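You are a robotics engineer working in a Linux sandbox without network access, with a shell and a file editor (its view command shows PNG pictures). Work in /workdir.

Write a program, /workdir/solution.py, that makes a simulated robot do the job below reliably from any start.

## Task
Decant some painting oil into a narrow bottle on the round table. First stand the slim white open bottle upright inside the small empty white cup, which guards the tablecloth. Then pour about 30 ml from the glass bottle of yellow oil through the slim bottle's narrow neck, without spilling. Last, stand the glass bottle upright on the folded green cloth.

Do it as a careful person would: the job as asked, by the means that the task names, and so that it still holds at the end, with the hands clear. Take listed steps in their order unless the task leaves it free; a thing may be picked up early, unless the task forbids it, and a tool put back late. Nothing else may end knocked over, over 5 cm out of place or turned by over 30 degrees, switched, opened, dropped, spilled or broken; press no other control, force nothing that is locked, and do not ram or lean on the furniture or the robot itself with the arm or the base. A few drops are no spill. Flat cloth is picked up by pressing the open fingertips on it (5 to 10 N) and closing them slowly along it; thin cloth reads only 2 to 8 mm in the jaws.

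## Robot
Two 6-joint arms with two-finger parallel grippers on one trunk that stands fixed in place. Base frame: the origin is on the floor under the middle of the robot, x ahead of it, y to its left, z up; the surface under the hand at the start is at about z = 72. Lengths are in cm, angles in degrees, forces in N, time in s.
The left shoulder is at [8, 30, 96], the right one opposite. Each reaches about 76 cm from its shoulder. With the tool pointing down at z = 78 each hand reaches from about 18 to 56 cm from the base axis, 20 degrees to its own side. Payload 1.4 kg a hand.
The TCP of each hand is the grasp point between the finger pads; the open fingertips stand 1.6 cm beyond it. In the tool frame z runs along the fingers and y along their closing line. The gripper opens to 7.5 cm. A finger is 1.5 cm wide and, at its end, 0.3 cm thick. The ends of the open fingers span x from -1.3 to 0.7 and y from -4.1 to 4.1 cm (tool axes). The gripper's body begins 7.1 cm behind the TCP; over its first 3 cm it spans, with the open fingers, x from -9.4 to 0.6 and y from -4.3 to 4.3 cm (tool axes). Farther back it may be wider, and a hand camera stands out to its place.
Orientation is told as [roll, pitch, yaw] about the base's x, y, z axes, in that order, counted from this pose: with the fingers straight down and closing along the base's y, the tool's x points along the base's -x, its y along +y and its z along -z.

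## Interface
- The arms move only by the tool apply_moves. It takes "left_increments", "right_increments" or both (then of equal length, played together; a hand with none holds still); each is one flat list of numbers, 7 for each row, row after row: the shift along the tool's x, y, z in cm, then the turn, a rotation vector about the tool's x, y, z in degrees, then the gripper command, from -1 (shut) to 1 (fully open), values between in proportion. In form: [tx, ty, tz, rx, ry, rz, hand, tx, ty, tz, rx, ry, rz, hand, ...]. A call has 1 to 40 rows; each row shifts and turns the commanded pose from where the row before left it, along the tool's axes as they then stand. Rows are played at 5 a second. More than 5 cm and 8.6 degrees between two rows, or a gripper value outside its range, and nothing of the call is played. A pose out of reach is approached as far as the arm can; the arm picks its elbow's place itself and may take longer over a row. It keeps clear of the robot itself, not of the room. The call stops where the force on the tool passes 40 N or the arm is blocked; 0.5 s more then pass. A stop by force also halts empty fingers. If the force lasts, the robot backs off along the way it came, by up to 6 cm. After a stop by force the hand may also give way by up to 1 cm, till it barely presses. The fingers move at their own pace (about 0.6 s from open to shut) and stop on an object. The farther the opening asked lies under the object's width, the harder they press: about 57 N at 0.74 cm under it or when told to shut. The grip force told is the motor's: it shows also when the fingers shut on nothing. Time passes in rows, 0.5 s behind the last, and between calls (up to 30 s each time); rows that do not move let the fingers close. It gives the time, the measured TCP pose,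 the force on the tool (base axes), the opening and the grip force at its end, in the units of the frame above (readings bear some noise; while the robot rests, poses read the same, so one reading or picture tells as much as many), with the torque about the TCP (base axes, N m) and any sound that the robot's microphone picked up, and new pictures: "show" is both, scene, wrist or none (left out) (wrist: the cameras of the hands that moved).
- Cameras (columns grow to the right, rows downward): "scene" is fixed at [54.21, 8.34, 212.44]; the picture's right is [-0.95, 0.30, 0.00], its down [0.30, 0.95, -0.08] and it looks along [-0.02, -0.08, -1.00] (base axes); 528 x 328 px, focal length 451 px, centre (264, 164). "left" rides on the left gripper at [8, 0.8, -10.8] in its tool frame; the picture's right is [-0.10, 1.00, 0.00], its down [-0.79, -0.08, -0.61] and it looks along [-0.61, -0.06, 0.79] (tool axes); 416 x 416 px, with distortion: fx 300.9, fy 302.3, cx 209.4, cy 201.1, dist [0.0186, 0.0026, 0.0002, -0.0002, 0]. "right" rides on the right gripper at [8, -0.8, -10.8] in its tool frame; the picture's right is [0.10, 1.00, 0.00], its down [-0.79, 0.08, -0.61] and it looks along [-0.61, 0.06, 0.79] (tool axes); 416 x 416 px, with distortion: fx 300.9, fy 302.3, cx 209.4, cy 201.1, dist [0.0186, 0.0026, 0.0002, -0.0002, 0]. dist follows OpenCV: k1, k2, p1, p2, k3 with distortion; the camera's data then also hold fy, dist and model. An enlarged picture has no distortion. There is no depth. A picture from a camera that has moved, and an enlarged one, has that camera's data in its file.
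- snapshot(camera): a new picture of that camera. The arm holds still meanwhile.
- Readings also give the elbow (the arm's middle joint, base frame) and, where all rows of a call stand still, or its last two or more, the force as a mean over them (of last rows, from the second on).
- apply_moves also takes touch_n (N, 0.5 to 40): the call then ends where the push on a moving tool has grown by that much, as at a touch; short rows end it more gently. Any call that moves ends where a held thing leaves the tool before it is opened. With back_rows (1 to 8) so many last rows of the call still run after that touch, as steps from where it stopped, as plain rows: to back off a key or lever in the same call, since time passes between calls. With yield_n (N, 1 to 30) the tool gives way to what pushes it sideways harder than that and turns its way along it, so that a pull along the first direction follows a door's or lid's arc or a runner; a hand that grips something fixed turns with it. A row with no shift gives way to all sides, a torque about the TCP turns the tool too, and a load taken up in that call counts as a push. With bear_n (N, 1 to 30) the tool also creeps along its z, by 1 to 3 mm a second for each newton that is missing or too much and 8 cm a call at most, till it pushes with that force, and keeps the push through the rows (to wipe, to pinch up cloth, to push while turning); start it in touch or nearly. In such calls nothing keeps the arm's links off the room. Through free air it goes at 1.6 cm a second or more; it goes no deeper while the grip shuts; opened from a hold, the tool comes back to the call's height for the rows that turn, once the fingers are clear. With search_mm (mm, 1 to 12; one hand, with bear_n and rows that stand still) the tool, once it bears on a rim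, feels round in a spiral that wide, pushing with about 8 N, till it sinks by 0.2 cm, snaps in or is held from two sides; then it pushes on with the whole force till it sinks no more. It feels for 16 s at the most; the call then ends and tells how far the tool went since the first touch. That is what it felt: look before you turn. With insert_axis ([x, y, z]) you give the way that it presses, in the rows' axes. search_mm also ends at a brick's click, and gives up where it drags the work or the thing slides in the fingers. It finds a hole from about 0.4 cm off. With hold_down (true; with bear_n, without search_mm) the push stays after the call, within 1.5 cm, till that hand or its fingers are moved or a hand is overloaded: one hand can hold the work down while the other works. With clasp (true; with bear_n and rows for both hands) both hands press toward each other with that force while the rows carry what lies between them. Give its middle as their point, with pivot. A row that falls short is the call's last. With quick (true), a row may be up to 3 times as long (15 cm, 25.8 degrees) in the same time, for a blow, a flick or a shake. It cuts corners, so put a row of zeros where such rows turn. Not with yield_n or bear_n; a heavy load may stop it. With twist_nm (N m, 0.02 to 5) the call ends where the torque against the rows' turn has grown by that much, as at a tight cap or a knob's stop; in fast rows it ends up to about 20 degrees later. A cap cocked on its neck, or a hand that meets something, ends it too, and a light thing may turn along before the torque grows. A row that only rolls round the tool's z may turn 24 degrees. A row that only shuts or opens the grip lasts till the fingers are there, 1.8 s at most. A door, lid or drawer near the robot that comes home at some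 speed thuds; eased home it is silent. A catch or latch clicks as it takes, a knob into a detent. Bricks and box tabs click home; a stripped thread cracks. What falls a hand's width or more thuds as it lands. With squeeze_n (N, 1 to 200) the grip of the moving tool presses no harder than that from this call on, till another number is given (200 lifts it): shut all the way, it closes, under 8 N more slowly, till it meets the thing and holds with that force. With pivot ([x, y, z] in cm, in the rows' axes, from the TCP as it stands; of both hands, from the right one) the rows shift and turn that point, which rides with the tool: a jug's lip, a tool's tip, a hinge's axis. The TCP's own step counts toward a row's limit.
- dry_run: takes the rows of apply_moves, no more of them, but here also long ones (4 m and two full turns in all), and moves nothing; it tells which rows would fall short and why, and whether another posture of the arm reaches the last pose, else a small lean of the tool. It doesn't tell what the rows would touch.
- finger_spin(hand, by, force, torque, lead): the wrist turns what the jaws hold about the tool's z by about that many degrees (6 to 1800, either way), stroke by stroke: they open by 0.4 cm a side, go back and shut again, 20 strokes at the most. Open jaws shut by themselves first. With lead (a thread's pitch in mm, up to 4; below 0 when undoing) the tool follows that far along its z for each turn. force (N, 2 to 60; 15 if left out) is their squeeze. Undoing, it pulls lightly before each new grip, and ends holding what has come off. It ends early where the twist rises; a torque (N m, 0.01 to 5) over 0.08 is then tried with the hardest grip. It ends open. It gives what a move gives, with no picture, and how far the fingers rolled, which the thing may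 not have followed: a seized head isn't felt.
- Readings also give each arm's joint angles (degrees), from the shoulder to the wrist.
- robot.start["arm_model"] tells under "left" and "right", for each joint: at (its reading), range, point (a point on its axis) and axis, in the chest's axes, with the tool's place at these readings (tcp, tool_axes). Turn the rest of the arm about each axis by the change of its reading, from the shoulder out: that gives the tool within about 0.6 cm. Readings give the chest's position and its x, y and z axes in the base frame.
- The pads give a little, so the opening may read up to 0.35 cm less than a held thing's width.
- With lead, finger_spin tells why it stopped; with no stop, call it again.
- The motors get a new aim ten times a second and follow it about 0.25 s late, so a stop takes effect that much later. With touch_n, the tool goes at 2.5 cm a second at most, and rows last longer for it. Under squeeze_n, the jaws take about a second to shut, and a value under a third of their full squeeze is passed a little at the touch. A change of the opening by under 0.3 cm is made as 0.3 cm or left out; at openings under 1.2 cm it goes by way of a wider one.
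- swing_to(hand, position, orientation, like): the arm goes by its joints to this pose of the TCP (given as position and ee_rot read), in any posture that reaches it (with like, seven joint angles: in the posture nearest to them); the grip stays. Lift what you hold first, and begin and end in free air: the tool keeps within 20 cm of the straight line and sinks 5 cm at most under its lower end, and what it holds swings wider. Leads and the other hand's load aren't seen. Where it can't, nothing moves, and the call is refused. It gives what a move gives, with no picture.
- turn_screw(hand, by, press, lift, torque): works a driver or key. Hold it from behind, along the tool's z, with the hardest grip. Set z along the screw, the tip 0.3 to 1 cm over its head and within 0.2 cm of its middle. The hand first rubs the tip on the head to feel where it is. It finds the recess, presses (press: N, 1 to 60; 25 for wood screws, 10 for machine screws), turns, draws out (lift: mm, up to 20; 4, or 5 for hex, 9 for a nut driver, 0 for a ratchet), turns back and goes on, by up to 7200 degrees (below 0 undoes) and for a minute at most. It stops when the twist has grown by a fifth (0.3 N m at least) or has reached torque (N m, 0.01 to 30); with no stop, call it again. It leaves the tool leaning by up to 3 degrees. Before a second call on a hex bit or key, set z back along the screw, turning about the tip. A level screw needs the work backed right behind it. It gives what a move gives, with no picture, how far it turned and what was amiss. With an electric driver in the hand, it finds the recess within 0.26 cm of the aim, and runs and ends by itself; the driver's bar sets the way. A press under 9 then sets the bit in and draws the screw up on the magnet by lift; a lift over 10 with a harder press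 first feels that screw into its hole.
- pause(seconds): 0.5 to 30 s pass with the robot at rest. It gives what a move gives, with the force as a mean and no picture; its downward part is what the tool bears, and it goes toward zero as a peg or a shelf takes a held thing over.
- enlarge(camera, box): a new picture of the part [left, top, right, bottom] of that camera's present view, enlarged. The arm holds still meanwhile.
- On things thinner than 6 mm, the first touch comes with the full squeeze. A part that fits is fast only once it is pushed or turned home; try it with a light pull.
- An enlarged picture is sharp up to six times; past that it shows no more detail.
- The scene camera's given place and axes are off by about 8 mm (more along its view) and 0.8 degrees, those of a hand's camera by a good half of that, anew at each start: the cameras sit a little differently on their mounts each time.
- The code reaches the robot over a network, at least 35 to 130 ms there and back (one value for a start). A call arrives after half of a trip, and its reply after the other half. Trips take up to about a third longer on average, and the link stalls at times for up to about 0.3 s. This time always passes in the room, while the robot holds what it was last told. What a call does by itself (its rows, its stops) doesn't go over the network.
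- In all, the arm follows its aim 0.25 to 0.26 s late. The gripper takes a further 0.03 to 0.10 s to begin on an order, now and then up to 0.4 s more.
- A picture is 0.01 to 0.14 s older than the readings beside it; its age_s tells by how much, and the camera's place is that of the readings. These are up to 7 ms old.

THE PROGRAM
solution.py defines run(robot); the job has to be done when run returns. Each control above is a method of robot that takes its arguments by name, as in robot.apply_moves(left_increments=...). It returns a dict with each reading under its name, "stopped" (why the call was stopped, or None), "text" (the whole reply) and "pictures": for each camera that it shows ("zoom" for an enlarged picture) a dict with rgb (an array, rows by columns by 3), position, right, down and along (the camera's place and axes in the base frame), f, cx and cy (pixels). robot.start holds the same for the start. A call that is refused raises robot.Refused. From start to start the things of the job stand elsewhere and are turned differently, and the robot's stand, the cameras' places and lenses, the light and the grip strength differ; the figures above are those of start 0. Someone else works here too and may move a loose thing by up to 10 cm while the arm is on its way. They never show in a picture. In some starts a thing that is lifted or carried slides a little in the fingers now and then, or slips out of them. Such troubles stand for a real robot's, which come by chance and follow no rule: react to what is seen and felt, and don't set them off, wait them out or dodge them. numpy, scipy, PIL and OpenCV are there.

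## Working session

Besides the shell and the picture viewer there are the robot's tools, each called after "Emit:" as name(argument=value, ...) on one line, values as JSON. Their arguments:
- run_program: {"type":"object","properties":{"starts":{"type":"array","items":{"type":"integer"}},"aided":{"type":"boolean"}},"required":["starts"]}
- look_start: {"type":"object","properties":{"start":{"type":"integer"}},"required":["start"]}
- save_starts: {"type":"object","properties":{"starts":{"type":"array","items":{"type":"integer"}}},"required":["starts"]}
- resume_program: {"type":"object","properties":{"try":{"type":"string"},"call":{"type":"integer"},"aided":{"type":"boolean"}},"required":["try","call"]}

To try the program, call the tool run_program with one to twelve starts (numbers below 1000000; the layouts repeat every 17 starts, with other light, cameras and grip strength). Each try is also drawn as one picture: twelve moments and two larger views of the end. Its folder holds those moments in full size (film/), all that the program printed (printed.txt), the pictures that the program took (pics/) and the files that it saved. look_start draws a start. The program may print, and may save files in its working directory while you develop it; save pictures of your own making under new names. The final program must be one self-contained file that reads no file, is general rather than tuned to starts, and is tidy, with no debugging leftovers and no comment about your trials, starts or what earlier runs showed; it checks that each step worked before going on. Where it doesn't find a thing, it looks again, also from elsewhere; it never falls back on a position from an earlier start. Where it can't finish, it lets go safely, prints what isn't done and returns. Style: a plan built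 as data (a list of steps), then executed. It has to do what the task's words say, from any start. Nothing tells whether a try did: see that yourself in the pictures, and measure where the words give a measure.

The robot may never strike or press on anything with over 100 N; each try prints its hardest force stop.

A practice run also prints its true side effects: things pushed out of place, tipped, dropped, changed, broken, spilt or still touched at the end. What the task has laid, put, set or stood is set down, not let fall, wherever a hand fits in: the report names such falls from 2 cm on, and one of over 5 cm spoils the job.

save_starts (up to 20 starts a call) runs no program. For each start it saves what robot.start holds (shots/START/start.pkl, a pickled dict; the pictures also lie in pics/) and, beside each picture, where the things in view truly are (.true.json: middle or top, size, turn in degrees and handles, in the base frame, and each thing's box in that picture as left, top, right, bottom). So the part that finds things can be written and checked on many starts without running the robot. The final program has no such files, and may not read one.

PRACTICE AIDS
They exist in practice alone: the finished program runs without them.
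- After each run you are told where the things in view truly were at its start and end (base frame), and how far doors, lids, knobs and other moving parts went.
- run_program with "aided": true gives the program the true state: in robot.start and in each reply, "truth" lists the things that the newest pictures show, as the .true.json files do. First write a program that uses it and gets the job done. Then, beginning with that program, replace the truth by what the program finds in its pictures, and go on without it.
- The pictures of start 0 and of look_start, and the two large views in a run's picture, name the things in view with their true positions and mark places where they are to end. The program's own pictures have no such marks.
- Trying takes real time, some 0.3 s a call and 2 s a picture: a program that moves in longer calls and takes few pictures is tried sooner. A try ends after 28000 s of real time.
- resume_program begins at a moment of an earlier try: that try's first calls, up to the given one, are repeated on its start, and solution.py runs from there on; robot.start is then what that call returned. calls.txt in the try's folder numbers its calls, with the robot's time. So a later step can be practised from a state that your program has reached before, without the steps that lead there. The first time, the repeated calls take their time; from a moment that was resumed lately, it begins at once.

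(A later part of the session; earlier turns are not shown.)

```bash
cd /workdir/dev; sed -n 1000,1463p prog.py
```

```text
    def _hand_pose(self, course, twist, tilt, rise):
        """The bottle's top points toward the heading course, the hand beside it and raised by twist."""
        bottle = Pose(R=turn(course * UP) @ turn(tilt * Y) @ turn((90 + twist) * UP))
        lip = self.mouth + (self.GAP + rise) * UP - self.SHORT * heading(course)
        return bottle.moved(lip - lip_of(bottle)) @ self.arm.grasp.inverse()

    def post_watcher(self):
        """Set the other hand's camera a little below the oil's surface, looking at the bottle's shoulder."""
        def options():
            target = self.table.places[SLIM] + (SLIM_HEIGHT - 0.3) * UP - 2.5 * heading(self.course)
            pouring = self.arm.spheres(self.arm.joints(self._hand_pose(self.course, self.twist, 80, 0)))
            for angle, distance in product(range(25, 71, 5), (27, 29, 31, 34)):
                pose = self.watcher.aiming(target + distance * heading(self.course - angle), target, -5)
                body = self.watcher.spheres(self.watcher.joints(pose))
                gap = (cdist(body[:, :3], pouring[:, :3]) - body[:, 3:] - pouring[:, 3]).min()
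                yield abs(angle - 50) / 40 + abs(distance - 29) / 20 + max(0, 7 - gap) / 2, [pose], pose

        self.table.travel(self.watcher, self.table.choose(self.watcher, options(), "watch"))

    def approach(self):
        """Bring the lip over the mouth; if that is out of the picture, a little lower and farther on."""
        self.overview = self.watcher.view()
        self.table.travel(self.arm, self._hand_pose(self.course, self.twist, self.tilt, self.rise))
        try:
            self.aim(2.4)
        except Trouble:
            self.mouth = self.mouth + 0.8 * heading(self.course)
            self.tip(self.tilt, self.HOVER / 2)
            self.aim(3.0)

    def tip(self, tilt, rise=0.0, swing=1.5):
        """Turn the bottle about its lip, which ends rise cm above its pouring place."""
        n = int(max(abs(tilt - self.tilt) / swing, abs(rise - self.rise) / 0.5)) + 1
        steps = np.linspace((self.tilt, self.rise), (tilt, rise), n + 1)[1:]
        self.arm.follow([self.arm.joints(self._hand_pose(self.course, self.twist, *step)) for step in steps])
        self.tilt, self.rise = tilt, rise

    def aim(self, half=0.6):
        """Find collar and mouth anew; returns how far, sideways, the lip is from its place."""
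        view = self.arm.view()
        track_collar(self.arm, view)
        expected = Pose(self.mouth - SLIM_HEIGHT * UP)
        found = view.locate(MOUTH, expected, self.mouth, (half, half, half, 3), *box(half, half, max(0.15, half / 14)))
        self.mouth = found.seen.at(SLIM_HEIGHT)
        return apart(lip_of(self.arm.load), self.mouth - self.SHORT * heading(self.course))

    def gauge(self):
        """The volume of the oil in the bottle."""
        half, offset = 0.8, self.collar_offset
        if offset is None:
            half, offset = 2.0, self.table.places[SLIM] + SLIM_HEIGHT * UP - self.mouth
        view = self.watcher.view(self.overview.frame(self.arm.load.at(10.5) + offset, 5.5))
        expected, self.collar_offset = self.arm.load.moved(offset), None
        bottle = view.locate(BAND, expected, expected.at(COLLAR_HEIGHT), (0.3, 0.3, 0.5, 2),
                             (view.axes[0], half, 0.06), (view.axes[1], half, 0.06)).seen
        self.collar_offset = bottle.at(COLLAR_HEIGHT) - self.arm.load.at(COLLAR_HEIGHT)
        return volume_below(self.arm.load.tilt, oil_level(view, bottle))

    def measure(self):
        """Tilt on and come down until the oil stands just below the lip; returns its volume as read on the way."""
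        volumes = []
        for _ in range(16):
            volumes.append(self.gauge())
            ahead = tilt_for(max(volumes[-2:]), self.STILL) - self.tilt
            if ahead < 0.6 and self.rise == 0 and len(volumes) > 2 and np.std(volumes[-3:]) < 3:
                return float(np.median(volumes[-4:]))
            step = min(ahead, 5, max(ahead / 2, 1.5))
            self.tip(self.tilt + step, min(self.rise, 0.15 * max(0.0, ahead - step - 2)))
            self.aim(1.0)
        raise Trouble("the oil's level makes no sense")

    def centre(self):
        for _ in range(6):
            if self.aim(1.0) < 0.25:
                return
            self.tip(self.tilt)
        raise Trouble("the lip does not come over the mouth")

    def stream(self, amount):
        """Tilt on slowly until this much has left the bottle, or the lip is off its place."""
        left, flow = self.full - self.poured, 0.0
        for _ in range(45):
            pace = 0.0 if self.poured + 2.5 * flow > amount else 0.6 if self.poured > 3 else 1.0
            onward = max(self.tilt + pace, min(self.tilt + 2.5, tilt_for(left, self.TRICKLE)))
            self.tip(min(onward, tilt_for(left, self.STREAM)))
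            if self.aim() > 0.65:
                return
            gone = float(np.clip(left - self.gauge(), -3, 7))
            left, flow, self.poured = left - gone, (flow + gone) / 2, self.poured + gone
            if self.poured + flow / 2 > amount:
                return

    def run(self, dose):
        """Let a thin stream run, tilt back to measure at rest, and top up if need be."""
        self.full = self.measure()
        for _ in range(6):
            self.centre()
            try:
                self.stream(dose)
            except Trouble as trouble:
                print(f"pouring is broken off: {trouble}")
                if not self.arm.held:
                    raise
            self.tip(max(self.first_tilt, tilt_for(self.full - self.poured, self.STILL) - 6), swing=2.5)
            self.table.link.call("pause", seconds=1.5)
            self.poured = self.full - self.measure()
            if self.poured > dose - 3.5:
                return
        raise Trouble("the oil does not run")

    def withdraw(self):
        self.tip(min(self.tilt, self.first_tilt), self.HOVER + 1, swing=2.5)


def track_collar(arm, view):
    """Follow the oil bottle as it slides in the fingers, by its collar."""
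    load = arm.load
    x, y, z = load.R.T
    for spread, axes in (((0.5, 0.5, 0.5, 0.5), box(0.6, 0.6, 0.15)),
                         ((1, 1, 1, 5), ((x, 2, 0.15), (y, 1, 0.15), (z, 3, 0.3)))):
        with suppress(Trouble):
            seen, _, quality = view.locate(COLLAR, load, arm.pose.p, spread, *axes)
            slide = np.linalg.norm(seen.at(COLLAR_HEIGHT) - load.at(COLLAR_HEIGHT))
            if slide < 0.3 or quality > 0.7:
                if slide > 0.12:
                    arm.hold_at(seen)
                return
    raise Trouble("the oil bottle's collar is not clear to see")


def oil_level(view, bottle):
    """The height over the collar's middle of the sharp line on the shoulder that has amber below it."""
    axis = bottle.R[:, 2]
    side, up = unit(np.cross(UP, axis)), unit(UP - axis * axis[2])
    side *= np.sign(side @ (view.eye - bottle.p))
    shoulder = (BORE_HEIGHTS > 7.8) & (BORE_HEIGHTS < 11.5)
    h, r, levels = BORE_HEIGHTS[shoulder], BORE_RADII[shoulder], np.arange(-4.8, 1.0, 0.01)
    high = (levels[:, None] - (h - COLLAR_HEIGHT) * axis[2]) / up[2]
    wide = np.sqrt(np.maximum(r ** 2 - high ** 2, 0))
    line = bottle.p + h[:, None] * axis + high[..., None] * up + wide[..., None] * side
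    lines = line + np.linspace(-0.04, 0.04, 5)[:, None, None, None] * (h - h.mean())[:, None] * UP
    warm, red = (np.nan_to_num(view.sample(view.maps[colour], lines)) for colour in ("warm", "red"))

    def fall(strip, rows):
        return (np.roll(strip, rows, 1) - np.roll(strip, -rows, 1)) * (wide > 0.3)

    amber, edge = ramp(warm, 0, 0.14), np.tanh((fall(red, 5) / 0.06) ** 2)
    sharp = np.tanh(2 * fall(amber, 5)) + 1.5 * edge * (1 - np.roll(edge, 12, 1))
    oil_below = fall(ndimage.uniform_filter1d(amber, 70, 1), 35)
    scores = (sharp.mean(-1) * np.maximum(oil_below.mean(-1), 0)).max(0)
    if scores.max() < 0.2:
        raise Trouble("the oil's surface is not to be seen")
    return levels[scores.argmax()]


# ---------------------------------------------------------------- the job

def front_grasps(arm, point):
    """Fingers pointing away from the shoulder and slanting down, the camera below them."""
    for swerve, pitch in product(range(-40, 41, 10), range(45, 81, 5)):
        R = hand_axes(bearing(point - arm.base) + swerve, pitch)
        yield abs(swerve) / 100 + (pitch - 45) / 80, Pose(point, R)


def side_grasps(arm, point):
    """Fingers pointing to the robot's left and slanting down, the camera over the bottle's mouth."""
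    for yaw, slant in product(range(50, 141, 2), (42, 36, 48)):
        yield abs(slant - 42) / 20 + abs(yaw - 90) / 200, Pose(point, hand_axes(yaw + 180, slant - 90))


def holds_to_pour(arm):
    """Whether the held bottle's mouth points to the camera's side of the hand."""
    return arm.grasp.R[0, 2] > 0


def spots_around(place, radius):
    """Pairs of a penalty and a place to set something down."""
    return [(0.0, place)] + [(0.3, place + radius * heading(angle)) for angle in range(0, 360, 60)]


def track_slim(arm, view):
    """Follow the upright slim bottle as it turns and slides in the fingers, by its flanks and its top."""
    flanks = view.fit(SLIM_FLANKS, arm.load, arm.pose.p, (0.3, 0.3, 0.1, 6), 0.7)
    bottle = flanks.seen if flanks.quality > 0.6 else arm.load
    feet = grid(bottle.at(-1.5), (bottle.R[:, 2], 2.5, 0.1))
    scores = view.match(TIP, feet, bottle.R)
    if scores.max() > TIP.enough:
        bottle = Pose(feet[scores.argmax()], bottle.R)
    if np.linalg.norm(bottle.p - arm.load.p) > 0.65:
        arm.hold_at(bottle)


class Job(Table):
    """The steps of the job, and what has been done of it."""

    def __init__(self, robot):
        super().__init__(robot)
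        self.origins = {}                       # where each bottle stood, as the hand that took it has it
        self.stood, self.poured = set(), 0.0
        self.attempts = {SLIM: [], OIL: []}     # grasps that came to nothing
        self.upset = self.clear = False
        self.leeway = 3.5                       # how far the cup may still be shifted

    def pick(self, arm, thing, grasps, lift):
        """Close in on a thing with a look at each stage, grip it and lift it."""
        def options(reluctance):
            for penalty, pose in grasps(arm, self.places[thing] + thing.grip_height * UP):
                penalty += reluctance * pose.angle_to(arm.pose)
                penalty += 0.4 * sum(pose.angle_to(other) < 15 for other in failed)
                penalty += self.hidden(arm, backed(pose, 2) @ arm.lens, pose.p, 3.0, (thing,)) / 2
                yield penalty, [backed(pose, 10), backed(pose, 5), pose, pose.moved(lift * UP)], pose

        def choose(reluctance):
            return self.choose(arm, options(reluctance), f"take the {thing.name}", spare=(thing,))

        self.inspect(arm, thing)
        failed = list(self.attempts[thing])
        grasp = choose(0)
        self.attempts[thing].append(grasp)
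        for _ in range(4):
            self.travel(arm, backed(grasp, 10))
            arm.level_by(self.sight(arm, thing, 3.0, 1.5, 2.5).seen)
            grasp = choose(1 / 30)
            if grasp.angle_to(arm.pose) < 10 and np.linalg.norm(backed(grasp, 10).p - arm.pose.p) < 3:
                break
        else:
            raise Trouble(f"the hand does not line up with the {thing.name}")
        grasp = grasp.moved(-self.places[thing])
        for distance, doubt in ((5, (1.5, 0.25, 1.0)), (0, (1.0, 0.2, 0.3))):
            arm.line(backed(grasp, distance).moved(self.places[thing]))
            arm.level_by(self.sight(arm, thing, *doubt).seen)
        arm.line(grasp.moved(self.places[thing]))
        arm.close_on(thing, Pose(self.places[thing]))
        self.attempts[thing].clear()
        self.origins[thing] = self.places.pop(thing)
        arm.line(arm.pose_at(arm.aim).moved(lift * UP), stride=0.8)

    def carry_to(self, arm, spots, height, spare=()):
        """Bring the held thing upright to height above one of the spots (penalty, foot), turned as suits the arm."""
        def options():
            for (penalty, foot), yaw in product(spots, range(0, 360, 4)):
                pose = Pose(foot, turn(yaw * UP)) @ arm.grasp.inverse()
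                crosswise = abs(bearing(pose.R[:, 2]) - bearing(foot - arm.base))
                swing = np.abs(arm.joints(pose) - arm.aim).max()
                stages = [pose.moved(height * UP), pose.moved(3 * UP)]
                yield penalty + crosswise / 100 + max(0, swing - 90) / 30, stages, pose

        pose = self.choose(arm, options(), f"set the {arm.held.name} down", spare)
        self.travel(arm, pose.moved(height * UP))

    def let_go(self, arm):
        self.shifted(arm.held, arm.load.p)
        arm.release()
        arm.back_off()

    def put_back(self, arm):
        origin = self.origins[arm.held]
        if arm.held is OIL and not holds_to_pour(arm):
            spots = list(self.free_spots(origin + 13 * heading(bearing(arm.base - origin))))
        else:
            spots = [(0.0, origin), *self.free_spots(origin)]
        self.carry_to(arm, spots, 6)
        arm.lower(arm.load.p[2] - origin[2] - 2.2 * arm.slid)
        self.let_go(arm)

    def poor_holds(self):
        return [arm for arm in self.arms if arm.slid or arm.held is OIL and not holds_to_pour(arm)]

    def change_hold(self):
        self.put_back(self.poor_holds()[0])

    def pick_slim(self):
        self.pick(self.left, SLIM, front_grasps, 11.0)
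        track_slim(self.left, self.left.view())

    def in_cup(self, height):
        return self.places[CUP] + (CUP_FLOOR + height) * UP

    def lower_slim(self):
        arm = self.left
        self.inspect(arm, CUP, 28, 38, 10)
        self.note(CUP, np.array([*self.places[CUP][:2], self.origins[SLIM][2]]))
        self.carry_to(arm, [(0, self.in_cup(0))], 9.5, spare=(CUP,))
        track_slim(arm, arm.view())
        if arm.slid:
            raise Trouble("the slim bottle has slid in the fingers")
        for height in (8.5, 3.0):
            arm.line(arm.holding(self.in_cup(height)), 0.6)
        self.centre_in_cup(arm)
        self.draw_cup_nearer(arm)
        arm.lower(arm.load.p[2] - self.in_cup(0)[2])
        self.nested = True
        self.let_go(arm)

    def centre_in_cup(self, arm):
        for allowance in (0.4, 0.45, 0.5, 0.6, 0.7, 0.8):
            view = arm.view()
            track_slim(arm, view)
            cup = view.locate(RIM, Pose(self.places[CUP]), arm.pose.p, (1, 1, 0.6, 0.5), *box(2, 1.2, 0.2))
            self.note(CUP, cup.place)
            if apart(cup.place, arm.load.p) < allowance and arm.load.tilt < 8 * allowance:
                return
            arm.line(arm.holding(self.in_cup(3.0)), 0.4)
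        raise Trouble("the slim bottle does not line up with the cup")

    def draw_cup_nearer(self, arm):
        """If the cup stands too far off to pour into, slide it a little with the slim bottle's foot."""
        cup, way = self.places[CUP], heading(bearing(self.right.base - self.places[CUP]))
        length = min(apart(cup, self.right.base) - Pour.REACH, self.leeway)
        crowded = OIL in self.places and apart(cup + length * way, self.places[OIL]) < CUP.radius + OIL.radius + 3
        if length > 0.8 and not crowded:
            self.leeway -= length
            for shift, height in ((0, 1.1), (length + CUP_PLAY, 1.1), (length, 3.0)):
                arm.line(arm.holding(self.in_cup(height) + shift * way), 0.3)
            self.shifted(CUP, cup + length * way)
            self.centre_in_cup(arm)

    def check_slim(self, arm):
        """See that the slim bottle stands upright in the cup."""
        view = arm.view()
        cup = self.sight(arm, CUP, 4, view=view)
        expected = Pose(cup.seen.at(CUP_FLOOR), cup.seen.R)
        bottle = view.locate(NECK, expected, expected.p, (0.7, 0.7, 0.2, 2), *box(1.5, 0, 0.3)).seen
        self.places[SLIM] = cup.place + (bottle.p - cup.seen.p) @ cup.seen.R
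        if (cup.seen.inverse() @ bottle).tilt > 7:
            raise Trouble("the slim bottle leans in the cup")

    def confirm_slim(self):
        for distance, rise in ((29, 28), (33, 40), (33, 18)):
            self.take_viewpoint(self.left, self.places[CUP] + 8 * UP, distance, rise, 5, subject=(CUP, SLIM))
            try:
                self.check_slim(self.left)
            except Trouble as trouble:
                print(f"looking again: {trouble}")
                continue
            self.stood.add(SLIM)
            return
        if CUP not in self.unsure:
            self.nested = False
            self.unsure.add(SLIM)
        raise Trouble("the slim bottle is not seen to stand in the cup")

    def pick_oil(self):
        """Take the oil bottle from the side; if it stands too far off for that, from the front, to bring it nearer."""
        self.park(self.left)
        try:
            self.pick(self.right, OIL, side_grasps, 7.0)
        except OutOfReach:
            self.pick(self.right, OIL, front_grasps, 7.0)
        if not self.poor_holds():
            track_collar(self.right, self.right.view())

    def pour(self):
        self.park(self.left)
        self.watch()
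        for _ in range(2):
            pour = Pour(self, self.right, self.left)
            pour.post_watcher()
            self.left.level_by(self.sight(self.left, CUP, 4).seen)
        pour = Pour(self, self.right, self.left)
        pour.approach()
        try:
            pour.run(DOSE - self.poured)
        finally:
            self.poured += pour.poured
            if self.right.held:
                pour.withdraw()

    def check_cloth(self):
        """See, past the hand, that no green has turned to bare tablecloth around the cloth, nor the reverse."""
        points = grid(self.places[CLOTH] - self.offset, (X, 18, 1), (Y, 18, 1))
        then, now = (view.sample(view.maps["green"], points) for view in (self.views[CLOTH], self.scene()))
        if np.sum(then * now < -0.6) > 25:
            self.unsure.add(CLOTH)
            raise Trouble("the green cloth has been moved")

    def stand_oil(self):
        arm = self.right
        self.go_by(np.median([*self.misses.values()] or [self.offset], 0))
        self.watch()
        top = self.places[CLOTH] + CLOTH.height * UP
        self.carry_to(arm, spots_around(top + 0.7 * heading(bearing(self.CENTRE - top)), 2.0), 7)
        self.check_cloth()
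        track_collar(arm, arm.view())
        arm.lower(arm.load.p[2] - self.origins[OIL][2] - CLOTH.height)
        self.check_cloth()
        self.let_go(arm)
        if self.sight(arm, OIL, 2, 2).seen.tilt > 12:
            raise Trouble("the oil bottle does not stand upright")
        self.stood.add(OIL)

    def clear_hands(self):
        for arm in self.arms:
            if not arm.held:
                self.park(arm)
        self.clear = True

    def regroup(self):
        """After a setback: free the fingers, lift what is held and clear the view."""
        if OIL not in self.stood:
            self.stood.discard(SLIM)
        for arm in self.arms:
            arm.trim[:] = 0
            if not arm.held and arm.grip == SHUT:
                arm.release()
            if arm.held:
                clearance = self.origins[arm.held][2] + 9.5 - arm.load.p[2]
                if clearance > 0:
                    arm.line(arm.pose_at(arm.aim).moved(clearance * UP), 0.8)
                self.carry_to(arm, spots_around(arm.base * [0, 0.7, 0] + [37, 0, TABLE], 4.0), 12)
            else:
                if arm.pose.p[2] < TABLE + 16:
                    arm.back_off()
                self.park(arm)
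        self.upset = False

    def give_up(self):
        for arm in self.arms:
            for act in (self.put_back,) * bool(arm.held) + (self.park,):
                try:
                    act(arm)
                except (Trouble, self.link.robot.Refused) as trouble:
                    print(f"the {arm.side} hand stays where it is: {trouble}")
                    break


class Step(NamedTuple):
    name: str
    act: Callable
    done: Callable


PLAN = [
    Step("free the hands after a setback", Job.regroup, lambda job: not job.upset),
    Step("find the things", Job.survey, lambda job: not job.missing()),
    Step("set a bottle down to take it anew", Job.change_hold, lambda job: not job.poor_holds()),
    Step("pick up the slim bottle", Job.pick_slim, lambda job: job.left.held is SLIM or job.nested),
    Step("stand the slim bottle in the cup", Job.lower_slim, lambda job: job.nested),
    Step("see that it stands upright", Job.confirm_slim, lambda job: SLIM in job.stood),
    Step("pick up the oil bottle", Job.pick_oil, lambda job: job.right.held is OIL or OIL in job.stood),
    Step("pour 30 ml into the slim bottle", Job.pour, lambda job: job.poured > DOSE - 4),
    Step("stand the oil bottle on the cloth", Job.stand_oil, lambda job: OIL in job.stood),
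    Step("take the hands clear", Job.clear_hands, lambda job: job.clear),
]


def run(robot):
    """Work at the first step of the plan that is not done, until all are or one keeps failing."""
    job, tries, setbacks = Job(robot), Counter(), Counter()
    while open_steps := [step for step in PLAN if not step.done(job)]:
        step = open_steps[0]
        tries[step] += 1
        if setbacks[step] >= 5 or tries[step] > 15:
            job.give_up()
            print("not done:", "; ".join(step.name for step in open_steps))
            return
        print(step.name)
        try:
            step.act(job)
        except (Trouble, robot.Refused) as trouble:
            print(f"setback: {trouble}")
            setbacks[step] += 1
            job.upset = True
    print(f"done, with about {job.poured:.0f} ml poured")
```

```bash
cd /workdir/dev; cat harness.py; cat t_harness.py; cat brief.py; time python t_harness.py
```

```text
"""Runs prog.run with logging: trace.txt (text), trace.pkl (pictures and arguments), ov/*.png (overlays)."""
import pickle,os,sys,time,traceback
import prog
from prog import *
from draw import overlay
np.set_printoptions(suppress=True,linewidth=220,precision=2)
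NAMES={SLIM:'empty var',CUP:'mixing',OIL:'linseed',CLOTH:'folded',NECK:'empty var',MOUTH:'empty var',COLLAR:'linseed',BAND:'linseed',RIM:'mixing'}
class Proxy:
    Refused=None
    def __init__(s,r):
        s.r=r;s.start=r.start;s.Refused=r.Refused;s.truth={};s.n=0;s.clock=0;s.note(r.start)
    def note(s,rep):
        s.clock=rep.get('clock',s.clock)
        for t in rep.get('truth') or []:
            if 'centre' in t and t['name'].startswith(tuple(NAMES.values())):
                o=s.truth.get(t['name']);s.truth[t['name']]=t
                held=[a.held for a in ARMS if a.held]
                if o and not any(t['name'].startswith(NAMES[h]) for h in held):
                    d=np.subtract(t['centre'],o['centre'])
                    if np.linalg.norm(d)>0.5 or abs(t.get('tilt',0)-o.get('tilt',0))>3: log('MOVED',t['name'],np.array(o['centre']),'->',np.array(t['centre']),'tilt',t.get('tilt'))
    def T(s,th):
        t=[t for k,t in s.truth.items() if k.startswith(NAMES.get(th,'?'))];return t[0] if t else None
    def __getattr__(s,k):
        f=getattr(s.r,k)
        def g(**kw):
            rep=f(**kw);s.n+=1;s.note(rep)
            if k not in KEYS: KEYS.add(k);log('KEYS',k,'right_position' in rep,'left_position' in rep,rep.get('right_ee_rot'))
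            extra=[l for l in rep['text'].split('\n') if any(w in l for w in('reach','stopped','sound','heard','thud'))]
            if extra: log('   TEXT',*extra)
            return rep
        return g
KEYS=set();SC=[];LAST=[None];HELD=set();LOG=[];REC=[];ARMS=[];P=None
def log(*a): LOG.append('%d t%.0f '%((P.n,P.clock) if P else (0,0))+' '.join(('%.2f'%x if isinstance(x,float) else str(x)) for x in a))
def wrap(cls,name):
    def deco(f):
        old=getattr(cls,name);setattr(cls,name,lambda *a,**k:f(old,*a,**k))
    return deco
DONE=False
def install():
    @wrap(View,'__init__')
    def _(old,s,picture,correction=Pose()):
        old(s,picture,correction);LAST[0]=s;s.pic=picture;s.corr=correction;s.n=P.n;s.marks=[];REC.append(dict(n=P.n,pic=picture,corr=(correction.p,correction.R),marks=s.marks,truth=dict(P.truth)))
    @wrap(View,'fit')
    def _(old,s,*a,**k):
        s.lastfit=old(s,*a,**k);s.fits=getattr(s,'fits',[])+[s.lastfit];return s.lastfit
    @wrap(View,'match')
    def _(old,s,*a,**k):
        r=old(s,*a,**k);s.lastscore=r.max();return r
    @wrap(View,'locate')
    def _(old,s,thing,expected,pivot,spread,*axes):
        s.fits=[];f=None
        try: f=old(s,thing,expected,pivot,spread,*axes);return f
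        finally:
            f=f or max(s.fits,key=lambda x:x.quality);key=[k for k,v in vars(prog).items() if v is thing][0]
            s.marks.append(dict(thing=key,expected=(expected.p,expected.R),pivot=pivot,spread=spread,axes=axes,seen=(f.seen.p,f.seen.R),q=f.quality,score=s.lastscore))
            t=P.T(thing);tr=''
            if t and thing in(SLIM,CUP,OIL,RIM): tr='true-place %s'%(np.array([*t['centre'][:2],t['foot_top_z'][0]])-f.place)
            log('  see',key,'sc',float(s.lastscore),'q',float(f.quality),'(%s)'%' '.join('%.2f'%x.quality for x in s.fits),'d',f.place-expected.p,'lean',turn_vector(f.seen.R@expected.R.T).round(1),tr)
    @wrap(Arm,'__init__')
    def _(old,s,*a):
        old(s,*a);ARMS.append(s);log('mount',s.side,s.mount.p)
    @wrap(Arm,'follow')
    def _(old,s,path,learn=True):
        try: return old(s,path,learn)
        finally: log(s.side[0],len(path),'at',s.pose.p.round(1),'err',s.pose.p-s.pose_at(path[-1]).p,'dq',(s.joints(s.pose)-path[-1]).round(1),'sl %.0f'%s.slack(path[-1]),'op',s.opening,*(('T',np.array(P.T(s.held)['centre']),P.T(s.held).get('tilt')) if s.held and P.T(s.held) else ()))
    @wrap(Arm,'_play')
    def _(old,s,commands,**k):
        try: return old(s,commands,**k)
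        finally:
            if s.held is OIL and s.mass:
                c=commands[-1];r=s.link.readings
                log('  GAP %.1f cm %.1f'%(c.angle_to(s.reading),np.linalg.norm(c.p-s.reading.p)),'lead %.1f'%c.angle_to(s.chain(s.aim)[1]),'q',(s.joints(c@s.bend)-s.joints(s.pose)).round(1),'sag',s._sag(s.aim).round(1),'trim',s.trim[0,1:4].round(1),s.trim[1,1:4].round(1),'F',r['right_ft_force'])
    @wrap(Arm,'close_on')
    def _(old,s,*a):
        try: return old(s,*a)
        finally: log('GRIP',s.opening,s.grasp and s.grasp.inverse().p,'bend',turn_vector(s.bend.R))
    def where(s):
        return ['%s %s%s'%(t.name[:4],s.places[t][:2].round(1),'e%s'%(np.array(P.T(t)['centre'][:2])-s.places[t][:2]).round(1) if P.T(t) else '') for t in s.loose() if t in s.places]
    @wrap(Table,'_search')
    def _(old,s,view,thing,*a):
        r=old(s,view,thing,*a);SC.append('%.2f'%r[0]);view.marks.append(dict(spot=r[1]-a[1],name=[k for k,v in vars(prog).items() if v is thing][0]));return r
    for nm in('survey','watch'):
        @wrap(Table,nm)
        def _(old,s,nm=nm):
            SC.clear()
            try: old(s)
            finally: log(nm,*SC,*where(s))
    prog.PLAN[1]=prog.PLAN[1]._replace(act=Table.survey)
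    @wrap(Job,'check_cloth')
    def _(old,s):
        try: old(s)
        finally:
            pts=grid(s.places[CLOTH]-s.offset,(X,18,1),(Y,18,1));a,b=(v.sample(v.maps['green'],pts) for v in (s.views[CLOTH],LAST[0]))
            log('CLOTH changed',int(np.sum(a*b<-0.6)),'green',int(np.sum(b>0.5)),'true',P.T(CLOTH) and np.subtract(P.T(CLOTH)['centre'],P.T(OIL)['centre']));LAST[0].marks.append(dict(spot=s.places[CLOTH]-s.offset,name='CLOTH'))
    @wrap(Arm,'view')
    def _(old,s,frame=None):
        v=old(s,frame);t=s.held and P.T(s.held)
        if t and frame is None:
            h=(s.load.inverse()@np.array(t['centre']))-s.held.height/2*UP;log('  inhand true-own',h,'tilt',t['tilt'],'own %.0f'%s.load.tilt)
        return v
    oldt=prog.track_slim
    def ts(arm,view):
        E=arm.load;oldt(arm,view);f=view.lastfit;log('  flanks q',float(f.quality),'foot',(f.seen.p-E.p)@E.R,'d',(f.place-E.p)@E.R)
    prog.track_slim=ts
    @wrap(Arm,'hold_at')
    def _(old,s,pose):
        g=s.grasp;old(s,pose)
        if g is not None and s.held in HELD:
            d=s.grasp.inverse().p-g.inverse().p
            if np.linalg.norm(d)>0.3 or g.angle_to(s.grasp)>2: log('SLID',s.held.name,d,float(g.angle_to(s.grasp)))
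        HELD.add(s.held)
    @wrap(Pour,'aim')
    def _(old,s,*a):
        r=old(s,*a);B=s.arm.load;F=turn(s.course*UP);t,m=P.T(OIL),P.T(SLIM);tr=''
        if t and m:
            Bt=Pose(R=turn(bearing(B.R[:,2])*UP)@turn(t['tilt']*Y));Bt=Bt.moved(np.array(t['centre'])-Bt.at(7.15));tr='true %s tilt %s'%((lip_of(Bt)-m['centre']-7.5*UP)@F,t['tilt'])
        log('AIM gap',(lip_of(B)-s.mouth)@F,'tilt %.1f'%B.tilt,'mouth',s.mouth,tr);return r
    oldl=prog.oil_level
    def lvl(view,b):
        r=oldl(view,b);view.marks.append(dict(level=r,bottle=(b.p,b.R)));return r
    prog.oil_level=lvl
    @wrap(Pour,'gauge')
    def _(old,s):
        r=old(s);t=s.arm.load.tilt;L=LAST[0].marks[-1]['level'];log('GAUGE tilt %.1f level %.2f head %.2f V %.1f'%(t,L,L-brim(t),r),'off',s.collar_offset,'poured %.1f'%(s.full-r) if s.full else '');return r
    @wrap(Pour,'approach')
    def _(old,s):
        log('STANCE',s.course,s.twist,s.first_tilt,'watch',s.watcher.pose@s.watcher.lens-s.table.places[SLIM]-15*UP);return old(s)
    prog.print=lambda *a:(log('##',*a),print(*a) if ':' in a[0] or a[0].startswith('done') else 0)
def run(robot):
    global P,DONE
    P=Proxy(robot);LOG.clear();REC.clear();ARMS.clear();HELD.clear()
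    if not DONE:
        install();DONE=True
        if os.path.exists('/workdir/dev/extra.py'): exec(open('/workdir/dev/extra.py').read(),globals())
    try: prog.run(P)
    except Exception: log(traceback.format_exc());print(traceback.format_exc()[-300:])
    finally:
        open('trace.txt','w').write('\n'.join(LOG)+'\n');pickle.dump(REC,open('trace.pkl','wb'))
import pickle,json,os,harness
os.chdir('/tmp')
class R:
    start=pickle.load(open('/workdir/shots/0/start.pkl','rb'));Refused=KeyError
    j=json.load(open('/workdir/shots/0/pics/000_scene.true.json'));start['truth']=j if isinstance(j,list) else j['things']
    def snapshot(s,camera): return dict(s.start,text='')
    def apply_moves(s,**k): raise SystemExit(print('reached first move',harness.LOG))
harness.run(R())
"""brief.py RUN...: the gist of traces."""
import sys,glob,re
import numpy as np
np.set_printoptions(suppress=True,precision=2,linewidth=200)
def nums(s): return [float(x) for x in re.findall(r'-?\d+\.?\d*',s)]
for run in sys.argv[1:]:
  for f in sorted(glob.glob(f'/workdir/runs/{run}*/trace.txt'),key=lambda f:nums(f)):
    L=open(f).read().split('\n');print('=====',f.split('/')[-2],*[l for l in L if re.match(r'\d+ t\d+',l)][-1].split()[:2],*[' '.join(l.split()[3:6]) for l in L if 'STANCE' in l],'grips',*['%.2f@%.1f'%(nums(l)[2],nums(l)[5]) for l in L if 'GRIP' in l and len(nums(l))>8])
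    G=[];A=[];Q={};head=-9;first=None
    for l in L:
        if any(k in l for k in('MOVED','TEXT','Error','SLID','CLOTH ch')) or ('##' in l and ':' in l): print('  ',l[:170])
        m=re.search(r'see (\w+) sc ([\d.]+) q ([\d.]+)',l)
        if m: Q.setdefault(m[1],[]).append((float(m[3]),float(m[2]),l.split()[0]))
        if 'GAUGE' in l and l[0].isdigit():
            G.append(nums(l[l.index('tilt'):]))
            if G[-1][2]>0.15 and last: A.append(last)
        if 'AIM' in l and 'true' in l and l[0].isdigit():
            v=nums(l[l.index('gap'):]);last=v[:4]+v[7:11];first=first or last
    print('   q',' '.join('%s %.2f@%s/%.2f'%(k,min(v)[0],min(v)[2],min(x[1] for x in v)) for k,v in Q.items()))
    g=np.array([nums(l[l.index(' q ['):])[:6] for l in L if ' GAP ' in l and l[0].isdigit()])
    if len(g): print('   rest j4 max %.1f norm max %.1f mean %.1f'%(np.abs(g[:,3]).max(),np.linalg.norm(g,axis=1).max(),np.linalg.norm(g,axis=1).mean()))
    if G: print('   V',' '.join('%.0f:%.0f'%(x[0],x[3]) for x in G),'maxhead %.2f'%max(x[2] for x in G))
    if A:
        a=np.array(A);print('   gap',a[:,4:7].mean(0),'min',a[:,4:7].min(0),'max',a[:,4:7].max(0),'true-own',(a[:,4:8]-a[:,:4]).mean(0),'first',np.array(first[4:7]))
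reached first move ['0 t0   see FINGERS sc 0.97 q 0.99 (0.19 0.99) d [ 0.42  0.52 -0.37] lean [ 0. -0. -0.] ', '0 t0 mount left [ 0.41 -0.52 -0.37]', '0 t0   see FINGERS sc 0.98 q 0.99 (0.64 0.99) d [-0.34 -0.52  0.7 ] lean [-0. -0.  0.] ', '0 t0 mount right [-0.34  0.52  0.69]', '0 t0 ## find the things', '1 t0 KEYS snapshot True True [-0.3, 0.1, 0.0]', '1 t0 survey 0.63 0.81 0.92 0.85 oil  [45.5  9.5]e[ 1.1 -0.2] cup [58.5 11.5]e[ 0.9 -0.2] slim [68. 18.]e[0.7 0. ] gree [ 53. -10.]e[ 1.2 -0.3]', '1 t0 ## pick up the slim bottle']
real	0m8.090s
user	0m6.374s
sys	0m1.601s
```

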